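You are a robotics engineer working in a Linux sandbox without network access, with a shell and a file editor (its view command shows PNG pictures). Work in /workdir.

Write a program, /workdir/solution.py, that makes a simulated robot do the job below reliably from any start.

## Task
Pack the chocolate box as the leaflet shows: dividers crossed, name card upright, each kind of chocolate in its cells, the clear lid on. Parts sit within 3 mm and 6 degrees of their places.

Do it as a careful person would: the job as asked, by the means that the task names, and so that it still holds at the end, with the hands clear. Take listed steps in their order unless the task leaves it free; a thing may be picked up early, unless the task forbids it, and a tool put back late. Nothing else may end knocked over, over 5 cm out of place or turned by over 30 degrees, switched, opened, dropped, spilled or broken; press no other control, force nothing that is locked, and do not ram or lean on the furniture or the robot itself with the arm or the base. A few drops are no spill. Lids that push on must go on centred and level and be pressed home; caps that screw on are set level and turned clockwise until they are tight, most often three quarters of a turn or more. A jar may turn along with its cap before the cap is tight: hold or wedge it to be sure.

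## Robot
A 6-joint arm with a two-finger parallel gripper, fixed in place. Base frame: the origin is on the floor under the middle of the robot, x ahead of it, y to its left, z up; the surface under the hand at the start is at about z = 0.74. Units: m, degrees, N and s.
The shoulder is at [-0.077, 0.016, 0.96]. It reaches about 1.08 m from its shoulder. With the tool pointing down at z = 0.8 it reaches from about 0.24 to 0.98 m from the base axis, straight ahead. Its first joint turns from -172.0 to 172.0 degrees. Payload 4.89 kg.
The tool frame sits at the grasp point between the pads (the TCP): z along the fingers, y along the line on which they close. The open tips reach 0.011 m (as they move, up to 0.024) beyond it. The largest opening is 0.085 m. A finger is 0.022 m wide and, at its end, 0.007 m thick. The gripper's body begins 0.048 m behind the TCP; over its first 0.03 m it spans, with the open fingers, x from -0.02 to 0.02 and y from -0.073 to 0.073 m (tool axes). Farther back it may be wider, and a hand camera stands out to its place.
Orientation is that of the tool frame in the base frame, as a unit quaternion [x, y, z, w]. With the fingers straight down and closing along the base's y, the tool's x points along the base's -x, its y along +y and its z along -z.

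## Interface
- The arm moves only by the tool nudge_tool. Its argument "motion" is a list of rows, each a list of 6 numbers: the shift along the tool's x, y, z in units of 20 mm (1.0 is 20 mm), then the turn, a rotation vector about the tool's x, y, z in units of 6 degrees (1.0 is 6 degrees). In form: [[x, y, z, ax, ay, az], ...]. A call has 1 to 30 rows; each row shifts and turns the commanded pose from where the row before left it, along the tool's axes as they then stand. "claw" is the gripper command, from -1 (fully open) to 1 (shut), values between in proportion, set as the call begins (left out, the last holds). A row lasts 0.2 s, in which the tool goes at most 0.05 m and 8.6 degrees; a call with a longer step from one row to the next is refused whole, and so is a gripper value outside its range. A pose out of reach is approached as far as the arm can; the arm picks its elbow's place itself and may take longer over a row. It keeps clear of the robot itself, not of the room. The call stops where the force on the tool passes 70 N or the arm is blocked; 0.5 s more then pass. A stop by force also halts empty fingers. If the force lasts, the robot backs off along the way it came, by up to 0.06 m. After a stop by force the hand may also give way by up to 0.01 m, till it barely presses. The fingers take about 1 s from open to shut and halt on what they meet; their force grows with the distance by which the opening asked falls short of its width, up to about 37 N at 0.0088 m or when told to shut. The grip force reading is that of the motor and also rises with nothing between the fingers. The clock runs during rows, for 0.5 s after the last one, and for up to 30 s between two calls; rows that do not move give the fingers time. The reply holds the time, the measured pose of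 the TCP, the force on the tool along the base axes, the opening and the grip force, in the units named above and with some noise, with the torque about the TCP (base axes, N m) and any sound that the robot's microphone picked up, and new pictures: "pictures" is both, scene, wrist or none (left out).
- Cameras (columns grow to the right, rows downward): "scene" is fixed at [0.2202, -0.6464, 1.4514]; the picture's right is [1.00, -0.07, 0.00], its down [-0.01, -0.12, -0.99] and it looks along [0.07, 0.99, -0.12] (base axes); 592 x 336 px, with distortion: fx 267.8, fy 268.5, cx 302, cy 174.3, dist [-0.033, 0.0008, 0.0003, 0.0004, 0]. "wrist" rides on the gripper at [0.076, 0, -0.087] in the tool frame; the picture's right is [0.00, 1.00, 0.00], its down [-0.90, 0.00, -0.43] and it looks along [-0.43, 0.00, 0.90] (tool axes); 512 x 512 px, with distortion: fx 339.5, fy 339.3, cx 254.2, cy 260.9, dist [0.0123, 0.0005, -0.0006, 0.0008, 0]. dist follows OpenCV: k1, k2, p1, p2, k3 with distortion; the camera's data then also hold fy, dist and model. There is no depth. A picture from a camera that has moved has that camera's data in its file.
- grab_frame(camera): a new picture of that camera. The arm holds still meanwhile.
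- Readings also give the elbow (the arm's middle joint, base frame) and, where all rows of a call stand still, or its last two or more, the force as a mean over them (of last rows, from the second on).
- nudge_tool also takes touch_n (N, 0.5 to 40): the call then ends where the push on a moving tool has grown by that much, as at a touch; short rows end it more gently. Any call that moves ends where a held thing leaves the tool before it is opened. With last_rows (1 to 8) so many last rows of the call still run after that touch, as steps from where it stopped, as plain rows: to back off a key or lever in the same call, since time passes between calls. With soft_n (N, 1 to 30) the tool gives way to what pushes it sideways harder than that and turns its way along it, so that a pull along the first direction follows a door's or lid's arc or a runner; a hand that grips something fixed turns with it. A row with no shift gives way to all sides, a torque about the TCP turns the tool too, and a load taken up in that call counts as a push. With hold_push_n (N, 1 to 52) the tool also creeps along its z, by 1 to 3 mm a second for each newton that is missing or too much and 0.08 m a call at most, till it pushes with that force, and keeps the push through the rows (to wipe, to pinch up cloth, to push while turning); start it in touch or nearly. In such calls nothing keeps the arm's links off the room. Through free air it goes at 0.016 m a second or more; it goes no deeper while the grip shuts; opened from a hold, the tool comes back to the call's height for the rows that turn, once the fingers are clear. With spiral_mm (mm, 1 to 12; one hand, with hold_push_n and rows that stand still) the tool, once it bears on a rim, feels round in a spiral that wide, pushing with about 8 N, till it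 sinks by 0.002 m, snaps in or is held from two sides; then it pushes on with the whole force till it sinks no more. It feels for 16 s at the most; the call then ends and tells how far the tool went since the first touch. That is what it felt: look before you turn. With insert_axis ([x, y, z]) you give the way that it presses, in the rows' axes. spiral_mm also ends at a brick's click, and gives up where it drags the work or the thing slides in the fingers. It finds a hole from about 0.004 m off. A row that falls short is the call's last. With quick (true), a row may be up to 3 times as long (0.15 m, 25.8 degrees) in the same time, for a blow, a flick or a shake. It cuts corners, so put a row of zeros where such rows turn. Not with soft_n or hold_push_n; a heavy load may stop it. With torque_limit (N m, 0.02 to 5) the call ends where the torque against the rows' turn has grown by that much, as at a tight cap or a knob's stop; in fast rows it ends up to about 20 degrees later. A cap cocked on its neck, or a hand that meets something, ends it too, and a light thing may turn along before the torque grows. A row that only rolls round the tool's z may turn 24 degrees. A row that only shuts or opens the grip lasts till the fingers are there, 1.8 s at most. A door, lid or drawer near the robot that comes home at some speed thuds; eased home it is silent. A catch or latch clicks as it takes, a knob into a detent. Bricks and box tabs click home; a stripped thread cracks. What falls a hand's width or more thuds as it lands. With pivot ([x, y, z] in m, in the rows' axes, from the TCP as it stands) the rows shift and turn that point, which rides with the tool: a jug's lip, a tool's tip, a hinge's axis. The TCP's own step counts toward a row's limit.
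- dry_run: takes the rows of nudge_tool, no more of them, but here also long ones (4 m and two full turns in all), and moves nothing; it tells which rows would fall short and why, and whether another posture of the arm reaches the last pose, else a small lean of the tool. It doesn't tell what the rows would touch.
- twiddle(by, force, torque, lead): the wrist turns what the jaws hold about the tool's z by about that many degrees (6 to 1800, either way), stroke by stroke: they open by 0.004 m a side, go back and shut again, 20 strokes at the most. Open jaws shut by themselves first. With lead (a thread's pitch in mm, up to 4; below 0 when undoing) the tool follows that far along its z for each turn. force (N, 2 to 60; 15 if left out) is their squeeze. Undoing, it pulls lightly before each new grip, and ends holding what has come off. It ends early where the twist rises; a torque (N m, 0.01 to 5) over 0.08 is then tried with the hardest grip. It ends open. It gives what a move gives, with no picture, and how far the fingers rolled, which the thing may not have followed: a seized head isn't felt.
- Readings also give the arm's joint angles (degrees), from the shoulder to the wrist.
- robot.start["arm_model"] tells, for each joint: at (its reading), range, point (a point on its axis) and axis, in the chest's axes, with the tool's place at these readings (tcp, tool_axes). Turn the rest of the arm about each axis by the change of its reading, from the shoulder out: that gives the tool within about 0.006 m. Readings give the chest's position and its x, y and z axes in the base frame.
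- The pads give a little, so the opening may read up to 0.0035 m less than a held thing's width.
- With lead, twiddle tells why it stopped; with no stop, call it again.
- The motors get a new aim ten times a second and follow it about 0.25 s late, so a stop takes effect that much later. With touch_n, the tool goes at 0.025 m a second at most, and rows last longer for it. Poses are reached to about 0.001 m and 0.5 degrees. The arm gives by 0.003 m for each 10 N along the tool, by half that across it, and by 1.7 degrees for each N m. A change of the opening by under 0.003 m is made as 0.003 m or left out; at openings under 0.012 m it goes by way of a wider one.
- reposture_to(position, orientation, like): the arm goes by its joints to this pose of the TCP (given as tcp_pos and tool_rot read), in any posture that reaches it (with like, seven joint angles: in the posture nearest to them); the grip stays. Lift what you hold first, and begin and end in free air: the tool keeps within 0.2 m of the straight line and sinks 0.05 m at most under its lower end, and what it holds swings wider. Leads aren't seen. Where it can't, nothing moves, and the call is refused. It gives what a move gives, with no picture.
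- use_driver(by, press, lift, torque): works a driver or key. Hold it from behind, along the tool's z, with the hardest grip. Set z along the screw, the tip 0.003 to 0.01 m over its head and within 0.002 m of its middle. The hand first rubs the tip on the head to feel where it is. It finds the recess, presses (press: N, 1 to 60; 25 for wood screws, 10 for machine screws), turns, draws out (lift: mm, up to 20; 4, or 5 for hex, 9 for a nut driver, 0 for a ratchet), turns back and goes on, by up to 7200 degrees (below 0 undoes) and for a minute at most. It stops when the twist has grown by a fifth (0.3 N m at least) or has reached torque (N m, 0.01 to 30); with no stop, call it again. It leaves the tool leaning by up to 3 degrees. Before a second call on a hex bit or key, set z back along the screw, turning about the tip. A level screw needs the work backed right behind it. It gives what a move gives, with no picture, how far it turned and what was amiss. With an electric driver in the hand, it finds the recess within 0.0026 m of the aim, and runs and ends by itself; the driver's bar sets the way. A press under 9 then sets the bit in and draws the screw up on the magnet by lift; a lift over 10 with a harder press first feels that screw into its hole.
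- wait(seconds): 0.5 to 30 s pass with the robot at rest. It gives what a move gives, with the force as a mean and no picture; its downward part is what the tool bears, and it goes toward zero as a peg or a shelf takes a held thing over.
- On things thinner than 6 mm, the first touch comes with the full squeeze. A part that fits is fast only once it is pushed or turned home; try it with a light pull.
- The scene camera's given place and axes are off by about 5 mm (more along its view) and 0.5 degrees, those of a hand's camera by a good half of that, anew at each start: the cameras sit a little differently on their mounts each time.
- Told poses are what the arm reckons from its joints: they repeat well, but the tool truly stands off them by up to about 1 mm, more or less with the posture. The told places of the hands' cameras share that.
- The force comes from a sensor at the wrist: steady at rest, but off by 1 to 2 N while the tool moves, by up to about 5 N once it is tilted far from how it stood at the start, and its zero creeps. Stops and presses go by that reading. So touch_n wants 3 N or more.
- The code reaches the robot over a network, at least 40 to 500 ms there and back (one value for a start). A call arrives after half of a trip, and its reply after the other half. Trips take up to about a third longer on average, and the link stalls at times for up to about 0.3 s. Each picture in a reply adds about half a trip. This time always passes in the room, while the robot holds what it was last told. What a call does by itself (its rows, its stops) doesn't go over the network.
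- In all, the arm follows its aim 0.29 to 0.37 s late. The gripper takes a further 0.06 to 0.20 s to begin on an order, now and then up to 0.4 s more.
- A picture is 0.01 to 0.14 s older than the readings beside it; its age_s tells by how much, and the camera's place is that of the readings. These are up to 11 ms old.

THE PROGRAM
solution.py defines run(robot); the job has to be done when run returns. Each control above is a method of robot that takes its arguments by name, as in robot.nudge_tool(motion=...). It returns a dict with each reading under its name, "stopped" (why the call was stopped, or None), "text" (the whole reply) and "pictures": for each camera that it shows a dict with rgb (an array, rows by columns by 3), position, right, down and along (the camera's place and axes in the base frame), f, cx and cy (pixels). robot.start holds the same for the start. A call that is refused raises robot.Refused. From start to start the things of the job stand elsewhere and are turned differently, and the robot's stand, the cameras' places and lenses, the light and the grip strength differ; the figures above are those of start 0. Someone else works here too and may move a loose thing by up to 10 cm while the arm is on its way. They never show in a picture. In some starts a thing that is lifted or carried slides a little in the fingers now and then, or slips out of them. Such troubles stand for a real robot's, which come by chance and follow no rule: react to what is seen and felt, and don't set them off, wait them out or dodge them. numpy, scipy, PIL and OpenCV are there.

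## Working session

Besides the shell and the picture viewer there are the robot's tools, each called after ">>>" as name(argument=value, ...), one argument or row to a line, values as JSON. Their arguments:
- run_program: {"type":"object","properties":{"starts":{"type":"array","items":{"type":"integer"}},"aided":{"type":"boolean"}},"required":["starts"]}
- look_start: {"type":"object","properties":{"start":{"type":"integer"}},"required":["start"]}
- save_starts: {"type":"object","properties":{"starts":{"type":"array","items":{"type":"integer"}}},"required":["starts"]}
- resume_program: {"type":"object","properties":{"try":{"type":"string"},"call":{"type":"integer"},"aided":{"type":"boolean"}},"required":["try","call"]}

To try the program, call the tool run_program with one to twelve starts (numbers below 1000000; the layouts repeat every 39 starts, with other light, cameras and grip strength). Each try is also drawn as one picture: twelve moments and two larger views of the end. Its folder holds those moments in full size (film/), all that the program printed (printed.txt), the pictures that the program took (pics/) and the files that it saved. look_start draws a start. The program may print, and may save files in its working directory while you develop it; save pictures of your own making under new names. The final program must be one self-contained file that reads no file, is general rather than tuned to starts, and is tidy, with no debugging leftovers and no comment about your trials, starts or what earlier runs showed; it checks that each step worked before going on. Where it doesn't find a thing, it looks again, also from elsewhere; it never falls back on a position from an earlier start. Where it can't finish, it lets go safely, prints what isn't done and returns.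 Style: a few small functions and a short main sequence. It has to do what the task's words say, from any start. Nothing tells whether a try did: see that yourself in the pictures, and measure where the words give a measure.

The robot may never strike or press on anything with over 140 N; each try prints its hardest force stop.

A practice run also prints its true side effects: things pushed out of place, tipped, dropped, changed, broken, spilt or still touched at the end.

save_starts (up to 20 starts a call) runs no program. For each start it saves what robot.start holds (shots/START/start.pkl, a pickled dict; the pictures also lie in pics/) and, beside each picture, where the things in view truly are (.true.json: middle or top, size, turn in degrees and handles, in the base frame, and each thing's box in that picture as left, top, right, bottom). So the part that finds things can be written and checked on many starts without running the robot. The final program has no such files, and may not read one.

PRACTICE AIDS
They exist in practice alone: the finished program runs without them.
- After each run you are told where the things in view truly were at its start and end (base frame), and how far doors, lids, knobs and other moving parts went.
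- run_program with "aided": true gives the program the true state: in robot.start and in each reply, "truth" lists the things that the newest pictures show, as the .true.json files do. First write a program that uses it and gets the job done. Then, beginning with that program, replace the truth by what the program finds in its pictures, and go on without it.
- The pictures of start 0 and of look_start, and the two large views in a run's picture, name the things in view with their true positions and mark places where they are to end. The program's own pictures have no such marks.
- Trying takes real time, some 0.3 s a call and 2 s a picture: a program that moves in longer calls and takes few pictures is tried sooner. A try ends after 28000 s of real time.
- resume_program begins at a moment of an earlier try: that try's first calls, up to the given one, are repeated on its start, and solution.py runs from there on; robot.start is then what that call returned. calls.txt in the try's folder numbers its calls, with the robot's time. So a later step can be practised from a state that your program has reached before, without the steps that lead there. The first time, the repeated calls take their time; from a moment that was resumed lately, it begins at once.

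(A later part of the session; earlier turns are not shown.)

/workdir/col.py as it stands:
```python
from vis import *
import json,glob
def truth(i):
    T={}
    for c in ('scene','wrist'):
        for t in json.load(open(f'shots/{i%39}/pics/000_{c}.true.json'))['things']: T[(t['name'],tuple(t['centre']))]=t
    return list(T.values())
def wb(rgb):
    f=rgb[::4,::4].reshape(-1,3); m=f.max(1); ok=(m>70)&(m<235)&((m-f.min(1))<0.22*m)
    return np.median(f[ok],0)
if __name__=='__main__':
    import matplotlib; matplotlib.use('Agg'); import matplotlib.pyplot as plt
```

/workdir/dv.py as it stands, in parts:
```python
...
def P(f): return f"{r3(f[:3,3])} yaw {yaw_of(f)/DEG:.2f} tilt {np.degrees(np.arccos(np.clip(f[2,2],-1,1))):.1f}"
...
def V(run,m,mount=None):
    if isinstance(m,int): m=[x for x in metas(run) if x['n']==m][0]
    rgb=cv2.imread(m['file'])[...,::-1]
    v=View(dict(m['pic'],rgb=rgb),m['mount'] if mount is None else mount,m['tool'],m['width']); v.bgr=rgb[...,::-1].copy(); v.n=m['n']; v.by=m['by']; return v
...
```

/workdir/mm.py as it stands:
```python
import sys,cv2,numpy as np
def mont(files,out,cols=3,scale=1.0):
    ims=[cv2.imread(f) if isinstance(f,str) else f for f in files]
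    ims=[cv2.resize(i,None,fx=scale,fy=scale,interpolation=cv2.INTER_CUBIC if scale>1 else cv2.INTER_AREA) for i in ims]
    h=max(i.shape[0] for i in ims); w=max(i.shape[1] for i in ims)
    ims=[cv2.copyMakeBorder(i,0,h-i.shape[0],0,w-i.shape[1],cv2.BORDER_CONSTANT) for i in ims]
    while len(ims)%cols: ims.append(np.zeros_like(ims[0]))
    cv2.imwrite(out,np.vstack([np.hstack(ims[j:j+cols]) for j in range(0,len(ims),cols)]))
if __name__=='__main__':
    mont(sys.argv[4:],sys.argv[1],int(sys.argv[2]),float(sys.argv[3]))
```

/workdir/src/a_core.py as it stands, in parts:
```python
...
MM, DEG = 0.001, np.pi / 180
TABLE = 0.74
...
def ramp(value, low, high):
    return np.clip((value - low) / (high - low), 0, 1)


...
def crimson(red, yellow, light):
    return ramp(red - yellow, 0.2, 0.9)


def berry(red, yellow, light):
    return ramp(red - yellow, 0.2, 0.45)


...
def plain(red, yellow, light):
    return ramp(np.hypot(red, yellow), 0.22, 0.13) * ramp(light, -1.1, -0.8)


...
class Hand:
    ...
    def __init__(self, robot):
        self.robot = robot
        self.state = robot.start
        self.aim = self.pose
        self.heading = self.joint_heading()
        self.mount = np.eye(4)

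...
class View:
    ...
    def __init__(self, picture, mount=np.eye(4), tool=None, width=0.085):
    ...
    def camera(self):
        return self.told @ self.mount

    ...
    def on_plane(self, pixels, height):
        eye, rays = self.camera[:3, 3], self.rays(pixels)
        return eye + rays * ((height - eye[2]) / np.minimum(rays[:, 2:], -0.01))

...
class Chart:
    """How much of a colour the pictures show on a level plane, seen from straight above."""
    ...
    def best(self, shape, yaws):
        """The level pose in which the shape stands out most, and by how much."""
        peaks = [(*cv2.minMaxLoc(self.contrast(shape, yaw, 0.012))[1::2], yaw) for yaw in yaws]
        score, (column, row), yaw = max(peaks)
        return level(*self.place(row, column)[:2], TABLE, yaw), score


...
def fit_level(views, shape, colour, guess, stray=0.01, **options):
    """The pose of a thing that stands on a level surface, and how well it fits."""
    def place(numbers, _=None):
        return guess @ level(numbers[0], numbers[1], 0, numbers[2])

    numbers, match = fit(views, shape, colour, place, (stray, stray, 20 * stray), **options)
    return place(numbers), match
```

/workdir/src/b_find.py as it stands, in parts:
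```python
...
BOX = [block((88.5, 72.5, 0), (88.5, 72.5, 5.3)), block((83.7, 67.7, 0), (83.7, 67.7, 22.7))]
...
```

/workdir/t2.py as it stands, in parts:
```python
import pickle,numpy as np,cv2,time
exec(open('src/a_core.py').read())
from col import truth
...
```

```bash
cd /workdir && cat src/b_find.py src/c_parts.py
```

```text
# ---------------------------------------------------------------- box, rack and lid

BOX = [block((88.5, 72.5, 0), (88.5, 72.5, 5.3)), block((83.7, 67.7, 0), (83.7, 67.7, 22.7))]
RACK = [block((45, 97, 0), (45, 97, 14))]
LOOP = np.array([(x, side * y, z) for x, y, *heights in ((5, 4.7, 37, 46.6), (26, 11, 37, 54), (34, 10, 40, 49))
                 for side in (-1, 1) for z in heights]) * MM
LID = [block((5, 72.3, 36.9), (5, 72.3, 37.2)), block((6, 7.5, 37), (6, 7.5, 51.5)), LOOP, LOOP * (-1, 1, 1)]


class Thing:
    """A large thing on the table, known by its colour and outline."""

    def __init__(self, name, shape, colour, height):
        self.name, self.shape, self.colour, self.height = name, shape, colour, height
        self.pose, self.screens = None, []

    def fit(self, views, guess, stray=0.01, reaches=(20, 10, 5, 3)):
        return fit_level(views, self.shape, self.colour, guess, stray, reaches=reaches, screens=self.screens)

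    def track(self, view):
        """Correct the pose a little from a close picture; tells whether the thing is still there."""
        frame, match = self.fit([view], self.pose, 0.0007, (6, 3, 3))
        if match > 0.6:
            self.pose = frame
        return match > 0.6

    def search(self, views):
        """The likeliest pose in these pictures, and how well it fits."""
        middle = np.mean([view.on_plane(view.lens[:2, 2], TABLE + self.height)[0] for view in views], 0)
        span = 0.6 if len(views) > 1 else min(1.25 * norm(middle - views[0].camera[:3, 3]), 0.6)
        turns = np.arange(-180, 180, 5) * DEG if self.pose is None else yaw_of(self.pose) + np.arange(-90, 90, 5) * DEG
        guess, score = Chart(views, self.colour, middle, span).best(self.shape, turns)
        guesses = [guess] + [guess @ level(0, 0, 0, np.pi / 2)] * (self.pose is None)
        frame, match = best_of(self.fit(views, each) for each in guesses)
        return frame, min(match, 1.6 * score)

    def update(self, views, least=0.55):
        """Follow the thing to where these pictures show it; tells whether they do."""
        found = [(None, 0) if self.pose is None else self.fit(views, self.pose, 0.003, (12, 6, 3, 3))]
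        if found[0][1] < 0.8:
            found.append(self.search(views))
        frame, match = best_of(found)
        if match >= least:
            self.pose = frame
        return match >= least


def look_about(hand):
    """Pictures all round from where the hand is."""
    place = np.r_[hand.aim[:2, 3], TABLE + 0.38]
    for turn in (0, 55, 105, -55, -105):
        hand.travel(within_reach(tool_pose(place, bearing(place) + turn * DEG, -22 * DEG)))
        yield hand.look()


def seek(hand, thing):
    """Look where a thing was last seen, then from higher up, then all round."""
    for height in (0.25, 0.42) if thing.pose is not None else ():
        if thing.update([hand.look_at(thing.pose[:3, 3], height)]):
            return thing.pose
    sightings = []
    for view in look_about(hand):
        frame, match = thing.search([view])
        if norm(frame[:2, 3]) < 1.1:
            sightings.append((match, frame[:3, 3]))
            if match > 0.7:
                break
    for _, place in sorted(sightings, key=lambda each: -each[0])[:3]:
        if thing.update([hand.look_at(place, 0.42)]) and thing.update([hand.look_at(thing.pose[:3, 3], 0.25)]):
            return thing.pose
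    raise Trouble(f"the {thing.name} is not to be seen")


def survey(hand, middle, shift=0.0):
    """Pictures of the table round a place."""
    views = []
    for turn, radius in ((26, 0.56), (0, 0.56), (-28, 0.56), (-26, 0.8), (-4, 0.8), (20, 0.8)):
        way = bearing(middle) + turn * DEG + shift
        hand.travel(tool_pose(put(level(*AXIS[:2], TABLE, way), (radius, 0, 0.36)), way))
        views.append(hand.look())
    return views


def front_score(views, box):
    """How much more gold lettering the front wall shows than the back wall."""
    x, z = np.meshgrid(np.linspace(-0.03, 0.03, 60), np.linspace(0.009, 0.019, 8))
    scores = []
    for side in (-1, 1):
        view = max(views, key=lambda each: side * put(inv(box), each.camera[:3, 3])[1])
        red, yellow, _ = tones(view.sample(view.pixels(put(box, np.stack([x, x * 0 + side * 0.0677, z], -1)))))
        scores.append(np.percentile(yellow - red, 85))
    return scores[0] - scores[1]


def calibrate(hand, box):
    """Look at the box from four sides, to learn how the camera sits and which wall is the front."""
    views = []
    for quarter, height, slant, aside in ((0, 0.19, 20, 0.03), (1, 0.24, 34, -0.05), (2, 0.3, 8, 0.08), (3, 0.22, 34, 0)):
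        heading = yaw_of(box.pose) + quarter * np.pi / 2
        middle = bearing(box.pose[:3, 3]) - 11 * DEG
        heading = middle + np.clip(wrap(heading - middle), -150 * DEG, 150 * DEG)
        place = put(level(*box.pose[:3, 3], heading), (0, aside, 0))
        views.append(hand.look_at(place, height, heading, slant * DEG))

    def place(numbers, view):
        view.mount = pose(numbers[3:6], numbers[6:])
        return box.pose @ level(numbers[0], numbers[1], 0, numbers[2])

    spread = [0.01, 0.01, 0.1] + [0.003] * 3 + [0.35 * DEG] * 3
    numbers, _ = fit(views, box.shape, box.colour, place, spread, (20, 10, 5, 3, 3), box.screens)
    frame = [place(numbers, view) for view in views][0]
    matches = [fit([view], box.shape, box.colour, lambda *_: frame, [1], (3,), box.screens)[1] for view in views]
    front = front_score(views, frame)
    if min(matches) < 0.6 or abs(front) < 0.05:
        raise Trouble("the pictures of the box disagree")
    hand.mount, box.pose = views[0].mount, frame @ level(0, 0, 0, 0 if front > 0 else np.pi)
    return numbers, matches
# ---------------------------------------------------------------- dividers and card

FLOOR = 0.005


class Part:
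    """A divider or the card: its frame is at the middle of its lower edge, with x along it."""

    def __init__(self, name, length, height, slot, place):
        self.name, self.length, self.height = name, length * MM, height * MM
        self.is_card = name == "name card"
        self.colour = ivory if self.is_card else gold
        self.shape = [block((length / 2 - 3, 1.5, 0), (length / 2, 1.5, 4), (length / 2, 1.5, height))]
        self.slot = level(0, slot * MM, 0.008)
        self.place = level(place[0] * MM, place[1] * MM, FLOOR, place[2] * DEG)


def make_parts():
    return [Part("long divider", 159, 16, -80, (0, 16, 0)), Part("long divider", 159, 16, -48, (0, -24, 0)),
            Part("short divider", 118, 16, -16, (0, -4, 90)), Part("short divider", 118, 16, 16, (-40, -4, 90)),
            Part("short divider", 118, 16, 48, (40, -4, 90)), Part("name card", 158, 32, 80, (0, 62.3, 0))]


def rack_shape(parts):
    return RACK + [put(part.slot, part.shape[0]) for part in parts if not part.is_card]


def ways_home(part, box, hold):
    """The tool's poses that put a held part in its place, the easiest first."""
    turns = [0] if part.is_card else [0, np.pi]
    return sorted((box @ part.place @ level(0, 0, 0, turn) @ inv(hold) for turn in turns), key=roll_of)


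def choose_hold(part, frame, box):
    """How to hold a part so that both its slot in the rack and its place are within reach."""
    options = []
    for lean in np.array([0, -8, 8, -16, 16, -24, 24]) * DEG:
        for turn in (0, np.pi):
            hold = holding(part.height - 0.008 + 0.008 * abs(np.sin(lean)), turn, lean)
            ends = [raised(frame @ inv(hold), 0.04), ways_home(part, box, hold)[0]]
            if all(map(reachable, ends)):
                options.append((20 * abs(lean) + max(map(roll_of, ends)), hold))
    if not options:
        raise Trouble(f"the {part.name} is out of reach")
    return min(options, key=lambda each: each[0])[1]


def fit_hold(view, part, hold):
    """How a part sits between the fingers, and how well that fits the picture."""
    def slid(numbers):
        return hold @ level(numbers[0], numbers[1], 0, numbers[2])

    spread = (0.006, 0.0005, 0.4 * DEG)
    numbers, match = fit([view], part.shape, part.colour, lambda n, _: view.tool @ slid(n), spread, (24, 4, 3))
    return slid(numbers), match


def fit_slot(view, part, frame):
    """Where a part stands in the rack, in whose slots it may lean."""
    def leaning(angle):
        turn = pose((0, 0, 0.008), (angle, 0, 0)) @ pose((0, 0, -0.008))
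        return fit_level([view], [put(turn, part.shape[0])], part.colour, frame)

    return best_of(leaning(angle * DEG) for angle in (0, -4, 4, -8, 8))


def take_part(hand, part, rack, box):
    """Draw a part out of the rack; returns its pose in the tool's frame."""
    hand.grip(0.085)
    frame = seek(hand, rack) @ part.slot
    hold = choose_hold(part, frame, box.pose)
    hand.grip(0.018)
    for height in (0.04, 0.022):
        hand.travel(raised(frame @ inv(hold), height))
        frame, match = fit_slot(hand.look(), part, frame)
        if match < 0.5:
            raise Trouble(f"the {part.name} is not in its slot")
    if hand.move(frame @ inv(hold), step=0.004, touch_n=6):
        raise Trouble(f"the fingers met something at the {part.name}")
    hand.grip(0)
    hold[[0, 2], 3] = (inv(hand.pose) @ frame)[[0, 2], 3]
    hand.move(raised(hand.aim, 0.03), step=0.01)
    return hold


def insert(hand, part, box, hold):
    for height in (0.05, 0.026):
        hand.travel(raised(ways_home(part, box.pose, hold)[0], height))
        view = hand.look()
        if not box.update([view]):
            raise Trouble("the box is not where it was")
        hold, match = fit_hold(view, part, hold)
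    home = ways_home(part, box.pose, hold)[0]
    hand.move(raised(home, 0.02), step=0.004)
    hand.move(raised(home, -0.003), step=0.0015, touch_n=6)
    miss = hand.pose[:3, 3] - home[:3, 3]
    dbg('MISS', part.name, r3(miss), r3(rotation_between(home, hand.pose), 1 / DEG, 2), hand.state['contact_force'])
    hand.look()
    hand.grip(0.012)
    hand.move(raised(hand.aim, 0.04), step=0.01)
    return miss
```

```bash
cd /workdir && cat src/d_sweets.py src/e_scene.py
```

```text
# ---------------------------------------------------------------- chocolates: seeing them

SLAB = 0.01
MIDDLE = pose((0, 0, 0.0105))


class Kind:
    """A kind of chocolate: its frame is at the middle of its base, and its sides are `straight` so far up."""

    def __init__(self, name, colour, edge, body, straight, trim=None, trim_radius=0):
        self.name, self.colour, self.edge, self.shape = name, colour, edge, [body]
        self.trim, self.trim_points = trim, turned(*[(trim_radius * part, 21.5) for part in (0.3, 0.65, 1)])
        self.square = len(body) < 20
        self.size, self.straight = 2 * body[:, 0].max(), straight * MM

    def spun(self, frame):
        """The poses in which it fills the same space."""
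        return [frame @ level(0, 0, 0, turn * DEG) for turn in range(0, 360, 90 if self.square else 15)]


DARK = Kind("dark", black, sombre, turned((13.3, 0), (13.4, 19.3), (12.2, 20.7)), 19.5, berry, 6)
MILK = Kind("milk", brown, brown, block((12.4, 12.4, 0), (12.5, 12.5, 19.8), (11, 11, 21)), 19.5, gold, 4)
PINK = Kind("pink", rosy, rosy, turned((13.4, 0), (13.6, 15), (8.5, 24.2)), 15)
WHITE = Kind("white", cream, cream, turned((13.4, 0), (13.5, 20), (12.8, 20.7)), 19.5, berry, 8.5)
KINDS = [DARK, MILK, PINK, WHITE]
PATTERN = [[DARK, WHITE, MILK, PINK], [MILK, DARK, DARK, MILK], [PINK, MILK, WHITE, DARK]]
CELLS = [(kind, level(-0.06 + 0.04 * column, 0.036 - 0.04 * row, FLOOR))
         for row, kinds in enumerate(PATTERN) for column, kind in enumerate(kinds)]


class Spot:
    """Where a loose chocolate seems to be."""

    def __init__(self, kind, place, score):
        self.kind, self.place, self.score = kind, place, score
        self.tries = 0


def covers(thing, place, half_sides):
    return thing.pose is not None and (np.abs(put(inv(thing.pose), place)[:2]) < np.array(half_sides) * MM).all()


def spot_chocolates(views, middle, span):
    """Small patches of a chocolate's colour on a plain ground, the clearest first."""
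    middle = np.r_[middle[:2], TABLE + 0.017]
    chart = Chart(views, plain, middle, span, 0.002)
    large = cv2.dilate(cv2.erode(1 - cv2.blur(chart.share, (5, 5)), disc(10)), disc(14))
    ground = ramp(chart.around(0.02, 0.032), 0.25, 0.55) * (1 - large)
    spots = []
    for kind in KINDS:
        chart = Chart(views, kind.colour, middle, span, 0.002)
        score = (chart.around(0, 0.012) - 1.5 * chart.around(0.021, 0.028)) * ground
        for row, column in np.argwhere((score > 0.2) & (score == cv2.dilate(score, disc(9)))):
            spots.append(Spot(kind, chart.place(row, column), score[row, column]))
    kept = []
    for spot in sorted(spots, key=lambda each: -each.score):
        if all(norm(spot.place - other.place) > 0.02 for other in kept):
            kept.append(spot)
    return kept


def trim_score(views, kind, frame):
    """From -1 to 1: whether the decoration shows wherever this pose turns the top to a camera."""
    if kind.trim is None:
        return 0.0
    points, scores = put(frame, kind.trim_points), []
    for view in views:
        sight = view.camera[:3, 3] - points[0]
        share = np.percentile(kind.trim(*tones(view.sample(view.pixels(points)[None]))), 85)
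        scores.append(ramp(frame[:3, 2] @ sight / norm(sight), 0.05, 0.3) * (2 * share - 1))
    return np.mean(scores)


def lowest(kind, frame):
    return put(frame, kind.shape[0])[:, 2].min()


def fit_chocolate(views, kind, guess, tipping=0.0, reaches=(14, 8, 4, 3)):
    """A chocolate's pose near a guess, and how well it fits; `tipping` is how far its tilt may stray."""
    def place(numbers, _=None):
        return guess @ MIDDLE @ pose(numbers[:3], numbers[3:]) @ inv(MIDDLE)

    spread = [0.008] * 3 + [tipping + 1e-6] * 2 + [0.3 if kind.square else 1e-6]
    numbers, match = fit(views, kind.shape, kind.edge, place, spread, reaches)
    frame = place(numbers)
    afloat = np.abs(lowest(kind, frame) - TABLE - np.array([0, FLOOR, SLAB])).min()
    return frame, match + 0.2 * trim_score(views, kind, frame) - 0.3 * ramp(afloat, 0.002, 0.006)


def lie_of(views, kind, place):
    """How the chocolate at about this place stands or lies, and how well that fits."""
    def guesses(tilt, turns):
        return [level(*place[:2], TABLE + 0.017, turn * DEG) @ pose(turn=(0, tilt * DEG, 0)) @ inv(MIDDLE) for turn in turns]

    upright = best_of(fit_chocolate(views, kind, each) for each in guesses(0, (0, 30, 60) if kind.square else (0,)))
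    if upright[1] > 0.95:
        return upright
    tipped = guesses(25, range(0, 360, 60)) + guesses(100, range(0, 360, 30)) + guesses(180, (0, 45))
    frame, match = best_of(fit_chocolate(views, kind, each, 0.3) for each in tipped)
    if tilt_of(frame) < 14 * DEG or match < upright[1] + 0.05:
        return upright
    if not kind.square:
        frame = frame @ level(0, 0, 0, np.arctan2(frame[2, 1], frame[2, 0]))
    return frame, match
# ---------------------------------------------------------------- what is on the table

class Scene:
    def __init__(self):
        self.parts = make_parts()
        self.box = Thing("box", BOX, crimson, 0.015)
        self.rack = Thing("rack", rack_shape(self.parts), warm, 0.016)
        self.lid = Thing("lid", LID, crimson, 0.04)
        self.loose, self.packed = [], []
        self.surveys, self.table, self.front = 0, None, None

    def survey(self, hand):
        """Look over the whole table for the rack, the lid, the chocolates and free room."""
        hand.grip(0.085)
        views = survey(hand, self.box.pose[:3, 3], (0, 9, -9)[self.surveys % 3] * DEG)
        for thing in (self.rack, self.lid):
            frame, match = thing.search(views)
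            if thing.pose is None or match > 0.55:
                thing.pose = frame
        self.note(views, self.box.pose[:3, 3], 0.62, 0.62)
        self.table, self.front = Chart(views, bare, self.box.pose[:3, 3], 0.5, 0.005), inv(self.box.pose)
        self.surveys += 1

    def note(self, views, middle, span, well_seen):
        """Bring the list of loose chocolates up to date from pictures of a place."""
        taken = ((self.box, (92, 76)), (self.rack, (50, 102)), (self.lid, (92, 76)))
        spots = [spot for spot in spot_chocolates(views, middle, span)
                 if norm((spot.place - AXIS)[:2]) < 1.1 and not any(covers(thing, spot.place, size) for thing, size in taken)]
        for old in self.loose:
            again = [spot for spot in spots if norm(spot.place - old.place) < 0.025]
            for spot in again:
                spot.tries = old.tries
            if norm((old.place - middle)[:2]) > well_seen:
                spots = [spot for spot in spots if spot not in again] + [old]
        self.loose = spots

    def solids(self, place):
        """What the hand may meet on its way to a place: (pose, half length, half width, rounding, height) in mm."""
        box = self.box.pose
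        solids = [(box @ self.parts[-1].place, 79, 2, 0, 32), (self.rack.pose, 45, 97, 0, 14),
                  (self.lid.pose, 88, 72, 0, 37), (self.lid.pose, 34, 11, 0, 54)]
        small = [(box @ cell, 12.5 * kind.square, 12.5 * kind.square, 13.5 * (not kind.square), 25) for kind, cell in self.packed]
        small += [(level(*spot.place[:2], TABLE), 0, 0, 18, 37) for spot in self.loose if spot.score > 0.3]
        solids += [solid for solid in small if norm((solid[0][:3, 3] - place)[:2]) > 0.018]
        return solids + [(box, 88, 72, 0, 5), (box, 84, 68, 0, 23)] * (not covers(self.box, place, (84, 68)))

    def clearance(self, points, place):
        """How far each point is from the things round a place."""
        gaps = []
        for frame, length, width, rounding, height in self.solids(place):
            local = put(inv(frame), points) / MM
            beyond = np.abs(local[..., :2]) - (length, width)
            aside = norm(np.maximum(beyond, 0), axis=-1) + np.minimum(beyond.max(-1), 0) - rounding
            gaps.append(np.maximum(aside, local[..., 2] - height))
        return np.min(gaps, 0) * MM

    def overhang(self, points, place):
        """How far each point reaches behind the work, where the leaflets stand."""
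        local = put(self.front, points)
        return np.maximum(local[..., 1] - 0.25 * local[..., 2] - max(put(self.front, place)[1] + 0.035, 0.13), 0)

    def easiest(self, frames, hold, width):
        """Of the tool's poses that have a held thing at one of these frames: the one with most room, and its merit."""
        tools = [frame @ inv(hold) for frame in frames]
        tools = [tool for tool in tools if tool[2, 2] < -np.cos(48.5 * DEG) and abs(tool[2, 1]) < 0.35 and reachable(tool)]
        if not tools:
            return None, -np.inf
        place, shape = put(frames[0], MIDDLE[:3, 3]), hand_points(width)
        points = np.array([put(tool, shape) for tool in tools])
        room = np.minimum(self.clearance(points, place).min(1), 0.006) - 0.3 * self.overhang(points, place).max(1)
        merits = [gap / MM - 0.5 * roll_of(tool) - 10 * abs(tool[2, 1]) for tool, gap in zip(tools, room)]
        return best_of(zip(tools, merits))

    def free_place(self, near):
        """A bare patch of table, well within reach."""
        share = self.table.around(0, 0.05) + self.table.around(0.05, 0.11)
        places = self.table.corner + np.insert(np.argwhere(share > -1)[:, ::-1], 2, 0, axis=1) * self.table.cell
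        merit = (share.ravel() + 3 * np.minimum(self.clearance(places - (0, 0, 1), AXIS), 0.09)
                 - 3 * np.maximum(np.abs(norm((places - AXIS)[:, :2], axis=1) - 0.56) - 0.1, 0)
                 - 0.2 * norm(places - near, axis=1))
        return places[merit.argmax()]
```

```bash
cd /workdir && cat src/f_pack.py src/y_main.py src/zdev.py tmp/T.py build.py dv.py
```

```text
# ---------------------------------------------------------------- chocolates: moving them

def inspect(hand, scene, spot):
    """Look at a chocolate from two sides; returns its pose and the pictures."""
    hand.grip(0.085)
    place, kind = spot.place, spot.kind
    spot.tries += 1
    for distance in (0.33, 0.15) if spot.score < 0.6 else (0.15,):
        views = [hand.look_at(place, distance, bearing(place) + turn * DEG, 30 * DEG) for turn in (30, -30)]
        scene.note(views, place, 0.13, 0.05)
        near = [each.place for each in scene.loose if each.kind is kind and norm(each.place - place) < 0.03]
        if not near:
            raise Trouble(f"no {kind.name} chocolate is where one seemed to be")
        place = near[0]
    frame, match = lie_of(views, kind, place)
    if match < 0.45:
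        raise Trouble(f"it is unclear how the {kind.name} chocolate lies")
    return frame, views


def plan_direct(scene, kind, frame, cell):
    """The best grip that takes an upright chocolate straight to its cell: (tool, hold), merit."""
    options = []
    for lean in np.array([0, -8, 8, -16, 16, -24, 24]) * DEG:
        hold = holding(kind.straight - 0.007, 0, lean)
        tool, merit = scene.easiest(kind.spun(frame), hold, kind.size + 0.007)
        ease = scene.easiest(kind.spun(raised(scene.box.pose @ cell, 0.005)), hold, kind.size + 0.004)[1]
        options.append(((tool, hold), merit + min(ease, 1) - 12 * abs(lean)))
    return best_of(options)


def plan_regrip(scene, kind, frame, place):
    """The best grip for setting a chocolate down at a place, upright if that can be: (tool, hold, last tool), merit."""
    options = []
    for lean in np.arange(-180, 180, 8) * DEG:
        hold = holding(kind.straight / 2, 0, lean)
        tool, merit = scene.easiest(kind.spun(frame), hold, kind.size + 0.007)
        for tilt, cost in ((0, 0), (12, 1), (-12, 1), (24, 2.5), (-24, 2.5), (90, 9), (-90, 9)) if tool is not None else ():
            lying = pose(turn=(0, tilt * DEG, 0))
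            ends = [level(*place[:2], TABLE - lowest(kind, lying), turn * DEG) @ lying for turn in range(0, 360, 30)]
            end, ease = scene.easiest(ends, hold, kind.size + 0.007)
            if end is not None:
                options.append(((tool, hold, end), merit + ease - cost + 3 * abs(tool[2, 2]) + 3 * abs(end[2, 2])))
    if not options:
        raise Trouble(f"the {kind.name} chocolate is out of reach")
    return best_of(options)


def pick_chocolate(hand, kind, frame, tool, hold):
    """Take a chocolate, after a last look from just above it; returns its pose in the tool's frame."""
    hand.grip(kind.size + 0.007)
    hand.travel(within_reach(raised(tool, 0.035)))
    view = hand.look()
    shift, match = fit([view], kind.shape, kind.edge, lambda n, _: pose((*n, 0)) @ frame, (0.003, 0.003), (8, 4, 3))
    dbg('PRE', r3(shift), match)
    if match < 0.35 or norm(shift) > 0.005:
        raise Trouble(f"the {kind.name} chocolate has moved")
    tool = pose((*shift, 0)) @ tool
    hand.move(raised(tool, 0.022), step=0.006)
    if hand.move(tool, step=0.003, touch_n=4):
        hand.move(raised(hand.aim, 0.001))
    if hand.pose[2, 3] - tool[2, 3] > 0.007:
        raise Trouble(f"the fingers met something beside the {kind.name} chocolate")
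    if abs(hand.grip(0) - kind.size) > 0.005:
        raise Trouble(f"the {kind.name} chocolate is not between the fingers")
    return pose((inv(hand.pose) @ tool)[:3, 3] * (1, 0, 1)) @ hold


def let_go(hand, kind, tool, opening):
    """Lower the tool to a pose or to a touch, open a little and rise; returns how high above the pose it opened."""
    hand.move(tool, step=0.003, touch_n=4)
    short = hand.pose[2, 3] - tool[2, 3]
    dbg('LETGO', r3(short), r3((hand.pose - tool)[:2, 3]))
    hand.grip(kind.size + opening)
    hand.move(within_reach(raised(hand.aim, 0.035)), step=0.008)
    return short


def in_cell(view, scene, kind, cell):
    """A chocolate's pose relative to its cell, and how well it fits."""
    frame, match = fit_level([view], kind.shape, kind.edge, scene.box.pose @ cell, reaches=(10, 5, 3))
    return inv(scene.box.pose @ cell) @ frame, match


def pack_chocolate(hand, scene, kind, cell):
    spots = [spot for spot in scene.loose if spot.kind is kind]
    spot = max(spots, key=lambda each: each.score - 0.15 * each.tries)
    for _ in range(4):
        frame, views = inspect(hand, scene, spot)
        (tool, hold), merit = plan_direct(scene, kind, frame, cell) if tilt_of(frame) < DEG else ((None, None), -np.inf)
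        if merit > -4:
            break
        place = scene.free_place(frame[:3, 3])
        (tool, hold, end), merit = plan_regrip(scene, kind, frame, place)
        actual = pick_chocolate(hand, kind, frame, tool, hold)
        scene.loose = [each for each in scene.loose if norm((each.place - put(frame, MIDDLE[:3, 3]))[:2]) > 0.018]
        end = end @ hold @ inv(actual)
        hand.travel(raised(end, 0.025))
        hand.look()
        let_go(hand, kind, raised(end, -0.002), 0.008)
        spot = Spot(kind, np.r_[place[:2], TABLE + 0.017], 1)
        scene.loose.append(spot)
    hold = pick_chocolate(hand, kind, frame, tool, hold)
    scene.loose = [each for each in scene.loose if norm((each.place - frame[:3, 3])[:2]) > 0.018]
    hand.move(within_reach(raised(hand.aim, 0.03)), step=0.01)
    hand.look()
    end = scene.easiest(kind.spun(raised(scene.box.pose @ cell, 0.005)), hold, kind.size + 0.004)[0]
    way = inv(scene.box.pose) @ raised(end, TABLE + 0.0237 - put(end, hand_points(kind.size))[:, 2].min())
    hand.travel(raised(scene.box.pose @ way, 0.035))
    if not scene.box.update([hand.look()]):
        raise Trouble("the box is not where it was")
    hand.move(raised(scene.box.pose @ way, 0.025), step=0.01)
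    let_go(hand, kind, scene.box.pose @ way, 0.004)
    view = hand.look()
    scene.box.update([view])
    scene.packed.append((kind, cell))
    return in_cell(view, scene, kind, cell)
def run(robot):
    pass
import pickle, sys, time
_meta = []
def r3(x, k=1000, n=1): return np.round(np.array(x) * k, n).tolist()
def P(f): return f"{r3(f[:3,3])} yaw {yaw_of(f)/DEG:.2f} tilt {np.degrees(np.arccos(np.clip(f[2,2],-1,1))):.1f}"
_log = open('dev.txt', 'w')
def dbg(*a): print(*a, file=_log, flush=True)
_calls = [0]
class _Robot:
    def __init__(s, r): s.r = r; s.start = r.start; s.Refused = r.Refused
    def __getattr__(s, n):
        def f(**k):
            out = getattr(s.r, n)(**k); _calls[0] += 1
            if out.get('stopped') or 'touch_n' in k or 'claw' in k or 'hold_push_n' in k or 'sound' in out.get('text',''):
                dbg(f"   #{_calls[0]} {n} { {a:(round(b,3) if isinstance(b,float) else b) for a,b in k.items() if a!='motion'} } tcp {out.get('tcp_pos')} F {out.get('contact_force')} w {out.get('width')} g {out.get('grasp_force')} STOP {out.get('stopped')}", [l for l in out['text'].splitlines() if 'sound' in l])
            return out
        return f
_look = Hand.look
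def _look2(self):
    v = _look(self); v.n = _calls[0]
    pic = {k: x for k, x in self.state['pictures']['wrist'].items() if k != 'rgb'}
    _meta.append(dict(n=v.n, pic=pic, mount=self.mount, tool=v.tool, width=v.width, by=sys._getframe(1).f_code.co_name, truth=self.state.get('truth')))
    pickle.dump(_meta, open('meta.pkl', 'wb'))
    dbg(f"  look #{v.n} by {_meta[-1]['by']} t={self.state['time_s']}")
    return v
Hand.look = _look2
def _trace(name, owner=None):
    f = getattr(owner, name) if owner else globals()[name]
    def show(x):
        if isinstance(x, np.ndarray): return P(x) if x.shape == (4, 4) else str(r3(x, 1, 4))[:150] if x.ndim < 2 else '#'
        if isinstance(x, (tuple, list)): return '(' + ', '.join(show(y) for y in x[:14]) + ')'
        if isinstance(x, (float, np.floating)): return f'{x:.4f}'
        if hasattr(x, 'name'): return x.name + (' ' + P(x.pose) if getattr(x, 'pose', None) is not None else '')
        return str(x)[:60] if isinstance(x, (str, int, bool, np.bool_, type(None))) else '.'
    def g(*a, **k):
        t = time.process_time()
        try: out = f(*a, **k)
        except Trouble as e: dbg(f' {name} TROUBLE {e}'); raise
        dbg(f' {name}{show(a)} -> {show(out)} [{time.process_time()-t:.1f}s]'); return out
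    if owner: setattr(owner, name, g)
    else: globals()[name] = g
_run = run
def run(robot):
    for n in ('calibrate', 'front_score', 'seek', 'fit_slot', 'fit_hold', 'insert', 'take_part', 'inspect', 'lie_of', 'plan_direct', 'plan_regrip', 'pick_chocolate', 'in_cell', 'pack_chocolate'):
        if n in globals(): _trace(n)
    (globals().get('TEST') or _run)(_Robot(robot))
def TEST(robot):
    hand = Hand(robot); scene = Scene(); box, lid, c = scene.box, scene.lid, scene.parts[-1]
    box.screens=[put(c.place,block((81,3,10),(81,5,34)))]
    seek(hand, box); print(calibrate(hand, box)[1]); scene.survey(hand)
    for turn, size in ((0,.015),(90,.068)):
        hand.grip(.085); p=seek(hand, lid)[:3,3]
        views=[hand.look_at(p+(0,0,.04),.17,bearing(p)+t*DEG,22*DEG) for t in (-30,30)]
        print([ (P(f),round(m,2)) for f,m in [lid.fit(v,lid.pose) for v in (views[:1],views[1:],views)]])
        lid.pose=lid.fit(views,lid.pose)[0]
        opts=[]
        for lean in np.array([0,-8,8,-16,16,-24,24])*DEG:
            for t in (turn,turn+180):
                hold=holding(.039+.011*abs(np.sin(lean)),t*DEG,lean,size); tool=lid.pose@inv(hold)
                if reachable(raised(tool,.03)): opts.append((20*abs(lean)+roll_of(tool),hold))
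        if not opts: print('no reach'); continue
        hold=min(opts,key=lambda e:e[0])[1]; tool=lid.pose@inv(hold); print('hold',P(hold))
        hand.grip(size+.012); hand.travel(raised(tool,.025)); print(lid.track(hand.look()),P(lid.pose)); tool=lid.pose@inv(hold)
        print(hand.move(tool,step=.003,touch_n=5), hand.grip(0)); hold=inv(hand.pose)@lid.pose; hold[1,3]=0
        hand.move(raised(hand.aim,.05),step=.008); hand.state=robot.wait(seconds=.6); print('F',hand.state['contact_force'])
        v=hand.look()
        n,m=fit([v],LID,crimson,lambda n,_: v.tool@hold@pose(n[:3],n[3:]),[.002,.002,.001,.01,.01,.03],(12,6,3,3)); print('inhand',r3(n[:3]),r3(n[3:],1/DEG,2),m)
        hold=hold@level(n[0],n[1],0,n[5])
        homes=sorted((box.pose@level(0,0,.0053,t) for t in (0,np.pi)),key=lambda h:roll_of(h@inv(hold))); home=homes[0]@inv(hold)
        hand.travel(raised(home,.04)); v=hand.look(); print('track',box.fit([v],box.pose,.0007,(6,3,3))[1])
        n,m=fit([v],LID,crimson,lambda n,_: v.tool@hold@pose(n[:3],n[3:]),[.002,.002,.001,.01,.01,.03],(12,6,3,3)); print('inhand',r3(n[:3]),r3(n[3:],1/DEG,2),m)
        for h in (.03,.022,.017,.012,.008,.004,.001,-.002):
            s=hand.move(raised(home,h),step=.002,touch_n=12); print(h,r3((hand.pose-home)[:3,3]),hand.state['contact_force'],bool(s))
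            if s: break
        hand.look()
        hand.state=robot.nudge_tool(motion=[STILL]*8,hold_push_n=25); hand.aim=hand.pose; print(hand.state['text'][:600]); print(r3((hand.pose-home)[:3,3]))
        if turn==0:
            hand.move(raised(home,.05),step=.004); print('F',hand.state['contact_force'],hand.width)
            back=lid.pose@inv(hold); hand.travel(raised(back,.01)); hand.move(raised(back,-.002),step=.002,touch_n=5)
        hand.grip(size+.012); hand.move(raised(hand.aim,.04))
    hand.grip(.085)
    for t in (0,90): hand.look_at(box.pose[:3,3],.25,bearing(box.pose[:3,3])+t*DEG,30*DEG)
import sys,glob
parts=[open(f).read().strip() for f in sorted(glob.glob('src/[a-y]_*.py'))]
text='\n\n\n'.join(parts)+'\n'
if len(sys.argv)>1 and sys.argv[1]!='final':
    text+='\n\n'+open('src/zdev.py').read()
    for f in sys.argv[1:]:
        if f!='dev': text+='\n\n'+open(f).read()
open('solution.py','w').write(text)
compile(text,'solution.py','exec'); print(len(text.splitlines()),'lines')
import pickle,numpy as np,cv2,time,glob,sys,os
from mm import mont
from col import truth
for _f in sorted(glob.glob('/workdir/src/[a-x]_*.py')): exec(compile(open(_f).read(),_f,'exec'))
def r3(x, k=1000, n=1): return np.round(np.array(x) * k, n).tolist()
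def P(f): return f"{r3(f[:3,3])} yaw {yaw_of(f)/DEG:.2f} tilt {np.degrees(np.arccos(np.clip(f[2,2],-1,1))):.1f}"
def rd(run):
    return run if os.path.isdir(run) else sorted(glob.glob(f'/workdir/runs/*{run}'))[-1]
def metas(run):
    M=pickle.load(open(rd(run)+'/meta.pkl','rb'))
    F=sorted(glob.glob(rd(run)+'/pics/*_wrist.png'),key=lambda f:int(os.path.basename(f).split('_')[0]))
    for m,f in zip(M,F[len(F)-len(M):]): m['file']=f
    return M
def V(run,m,mount=None):
    if isinstance(m,int): m=[x for x in metas(run) if x['n']==m][0]
    rgb=cv2.imread(m['file'])[...,::-1]
    v=View(dict(m['pic'],rgb=rgb),m['mount'] if mount is None else mount,m['tool'],m['width']); v.bgr=rgb[...,::-1].copy(); v.n=m['n']; v.by=m['by']; return v
def draw(v,shape,frame,col=(0,255,0),k=1,im=None):
    im=cv2.resize(v.bgr,None,fx=k,fy=k,interpolation=cv2.INTER_CUBIC) if im is None else im
    pts,_=silhouette(v,shape,frame)
    for p in v.pixels(put(frame,pts)): cv2.circle(im,tuple(np.int32(np.round((p+.5)*k-.5))),0 if k<2 else 1,col,-1)
    return im
def lab(v,im=None):
    im=v.bgr.copy() if im is None else im; cv2.putText(im,f'{v.n} {v.by}',(4,16),0,.55,(0,255,255),1); return im
if __name__=='__main__':
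    run=sys.argv[1]; ns=[int(x) for x in sys.argv[4:]] or [m['n'] for m in metas(run)]
    mont([lab(V(run,n)) for n in ns],'/workdir/tmp/m.png',int(sys.argv[2]),float(sys.argv[3]))
```

```bash
cd /workdir && ls runs | tail -8; cat runs/014*/dev.txt; python dv.py 014_start97 4 0.6
```

```text
012_start81
012_start84
012_start97
013_start137
013_start81
013_start84
013_start97
014_start97
  look #2 by look_about t=1054.1
  look #4 by look_about t=1058.9
  look #6 by look_about t=1063.7
  look #8 by look_about t=1071.1
  look #10 by look_about t=1076.0
  look #12 by look_at t=1083.0
  look #14 by look_at t=1086.4
 seek TROUBLE the box is not to be seen
```

View /workdir/tmp/m.png

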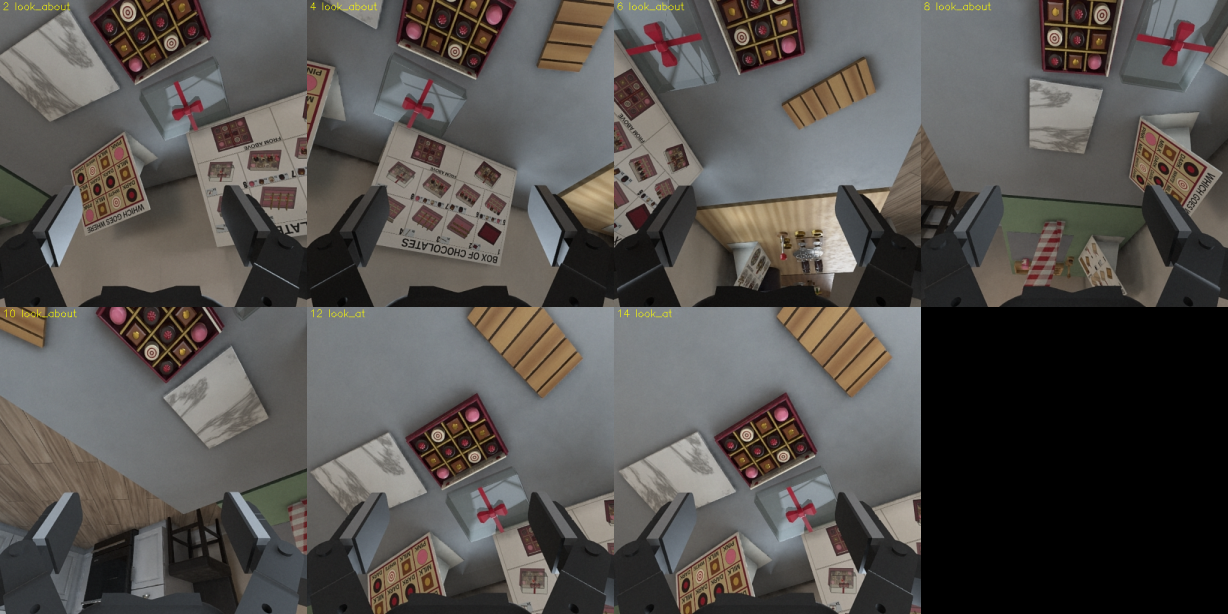

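```bash
cd /workdir && cat > t11.py <<'E'
from dv import *
run='014_start97'
def reddish(red,yellow,light): return np.maximum(crimson(red,yellow,light),0.8*ramp(red,0.12,0.3)*ramp(light,0,-0.4))
def filled(red,yellow,light): return np.maximum(crimson(red,yellow,light),0.6*(1-plain(red,yellow,light)))
ims=[]
for n in (2,4,6,8,10,12,14):
    v=V(run,n)
    for col in (crimson,reddish,filled):
        middle=v.on_plane(v.lens[:2,2],TABLE+.015)[0]; span=min(1.25*norm(middle-v.camera[:3,3]),.6)
        g,s=Chart([v],col,middle,span).best(BOX,np.arange(-180,180,5)*DEG)
        f,m=fit_level([v],BOX,crimson,g,reaches=(20,10,5,3))
        print(n,col.__name__,P(g),round(s,2),P(f),round(m,2))
        if n in(2,12): ims.append(cv2.cvtColor(np.uint8(255*col(*v.tones)),cv2.COLOR_GRAY2BGR))
mont(ims,'tmp/m.png',3,.7)
E
python t11.py
```

```text
2 crimson [375.1, 646.7, 740.0] yaw 5.00 tilt 0.0 0.16 [376.6, 639.8, 740.0] yaw 5.11 tilt 0.0 0.82
2 reddish [375.1, 649.7, 740.0] yaw 5.00 tilt 0.0 0.35 [376.6, 639.8, 740.0] yaw 5.09 tilt 0.0 0.82
2 filled [375.1, 649.7, 740.0] yaw 5.00 tilt 0.0 0.39 [376.6, 639.8, 740.0] yaw 5.09 tilt 0.0 0.82
4 crimson [-229.0, 1394.7, 740.0] yaw 95.00 tilt 0.0 0.48 [-238.3, 1397.8, 740.0] yaw 94.51 tilt 0.0 0.33
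4 reddish [-229.0, 1394.7, 740.0] yaw 100.00 tilt 0.0 0.51 [-238.5, 1401.1, 740.0] yaw 98.77 tilt 0.0 0.32
4 filled [-229.0, 1397.7, 740.0] yaw 100.00 tilt 0.0 0.5 [-232.9, 1401.8, 740.0] yaw 97.78 tilt 0.0 0.32
6 crimson [-130.3, 1085.0, 740.0] yaw 160.00 tilt 0.0 0.15 [-172.4, 1110.6, 740.0] yaw 148.17 tilt 0.0 0.12
6 reddish [379.7, 650.0, 740.0] yaw 5.00 tilt 0.0 0.29 [379.3, 645.9, 740.0] yaw 5.21 tilt 0.0 0.63
6 filled [373.7, 653.0, 740.0] yaw 0.00 tilt 0.0 0.33 [379.2, 645.9, 740.0] yaw 5.19 tilt 0.0 0.63
8 crimson [1292.7, 671.8, 740.0] yaw 50.00 tilt 0.0 0.15 [1329.1, 662.9, 740.0] yaw 46.10 tilt 0.0 0.25
8 reddish [371.7, 650.8, 740.0] yaw 5.00 tilt 0.0 0.29 [372.1, 654.2, 740.0] yaw 5.41 tilt 0.0 0.67
8 filled [371.7, 650.8, 740.0] yaw 5.00 tilt 0.0 0.34 [372.1, 654.2, 740.0] yaw 5.41 tilt 0.0 0.67
10 crimson [371.3, 657.2, 740.0] yaw 5.00 tilt 0.0 0.18 [370.9, 655.9, 740.0] yaw 4.59 tilt 0.0 0.97
10 reddish [371.3, 657.2, 740.0] yaw 5.00 tilt 0.0 0.3 [370.9, 655.9, 740.0] yaw 4.59 tilt 0.0 0.97
10 filled [371.3, 657.2, 740.0] yaw 5.00 tilt 0.0 0.36 [370.9, 655.9, 740.0] yaw 4.59 tilt 0.0 0.97
12 crimson [373.6, 649.3, 740.0] yaw 5.00 tilt 0.0 0.29 [374.9, 653.4, 740.0] yaw 5.38 tilt 0.0 0.77
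12 reddish [373.6, 649.3, 740.0] yaw 5.00 tilt 0.0 0.56 [374.9, 653.4, 740.0] yaw 5.38 tilt 0.0 0.77
12 filled [373.6, 649.3, 740.0] yaw 5.00 tilt 0.0 0.63 [374.9, 653.4, 740.0] yaw 5.38 tilt 0.0 0.77
14 crimson [374.3, 648.8, 740.0] yaw 5.00 tilt 0.0 0.28 [374.9, 653.7, 740.0] yaw 5.39 tilt 0.0 0.77
14 reddish [374.3, 648.8, 740.0] yaw 5.00 tilt 0.0 0.55 [374.9, 653.7, 740.0] yaw 5.39 tilt 0.0 0.77
14 filled [374.3, 651.8, 740.0] yaw 5.00 tilt 0.0 0.63 [374.9, 653.7, 740.0] yaw 5.39 tilt 0.0 0.77
```

View /workdir/tmp/m.png

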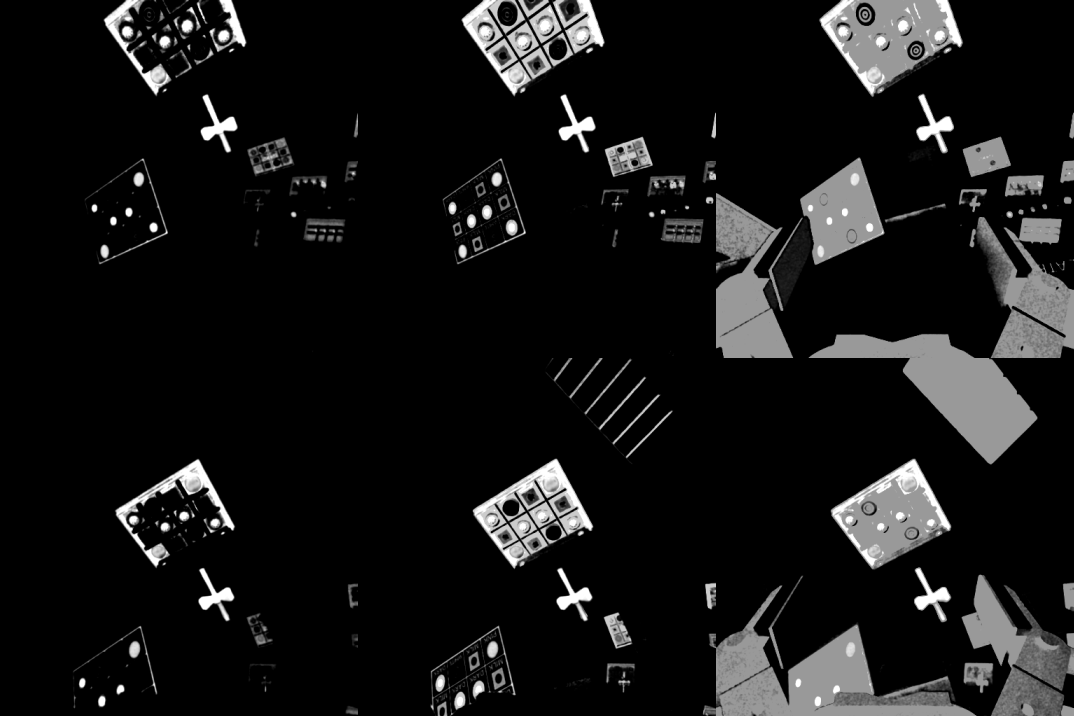

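```bash
cd /workdir && python - <<'E'
import re
p='src/a_core.py'; s=open(p).read()
s=s.replace('''def berry(red''','''def maroon(red, yellow, light):
    return np.maximum(crimson(red, yellow, light), 0.8 * ramp(red, 0.12, 0.3) * ramp(light, 0, -0.4))


def berry(red''',1); open(p,'w').write(s)
p='src/b_find.py'; s=open(p).read()
s=s.replace('''    def __init__(self, name, shape, colour, height):
        self.name, self.shape, self.colour, self.height = name, shape, colour, height''','''    def __init__(self, name, shape, colour, edge, height):
        self.name, self.shape, self.colour, self.edge, self.height = name, shape, colour, edge, height''')
s=s.replace("fit_level(views, self.shape, self.colour, guess","fit_level(views, self.shape, self.edge, guess")
s=s.replace("box.shape, box.colour","box.shape, box.edge")
open(p,'w').write(s)
p='src/e_scene.py'; s=open(p).read()
s=s.replace('BOX, crimson,','BOX, maroon, crimson,').replace('warm, 0.016','warm, warm, 0.016').replace('LID, crimson,','LID, crimson, crimson,')
open(p,'w').write(s)
E
python build.py tmp/T.py
```

```text
1109 lines
```

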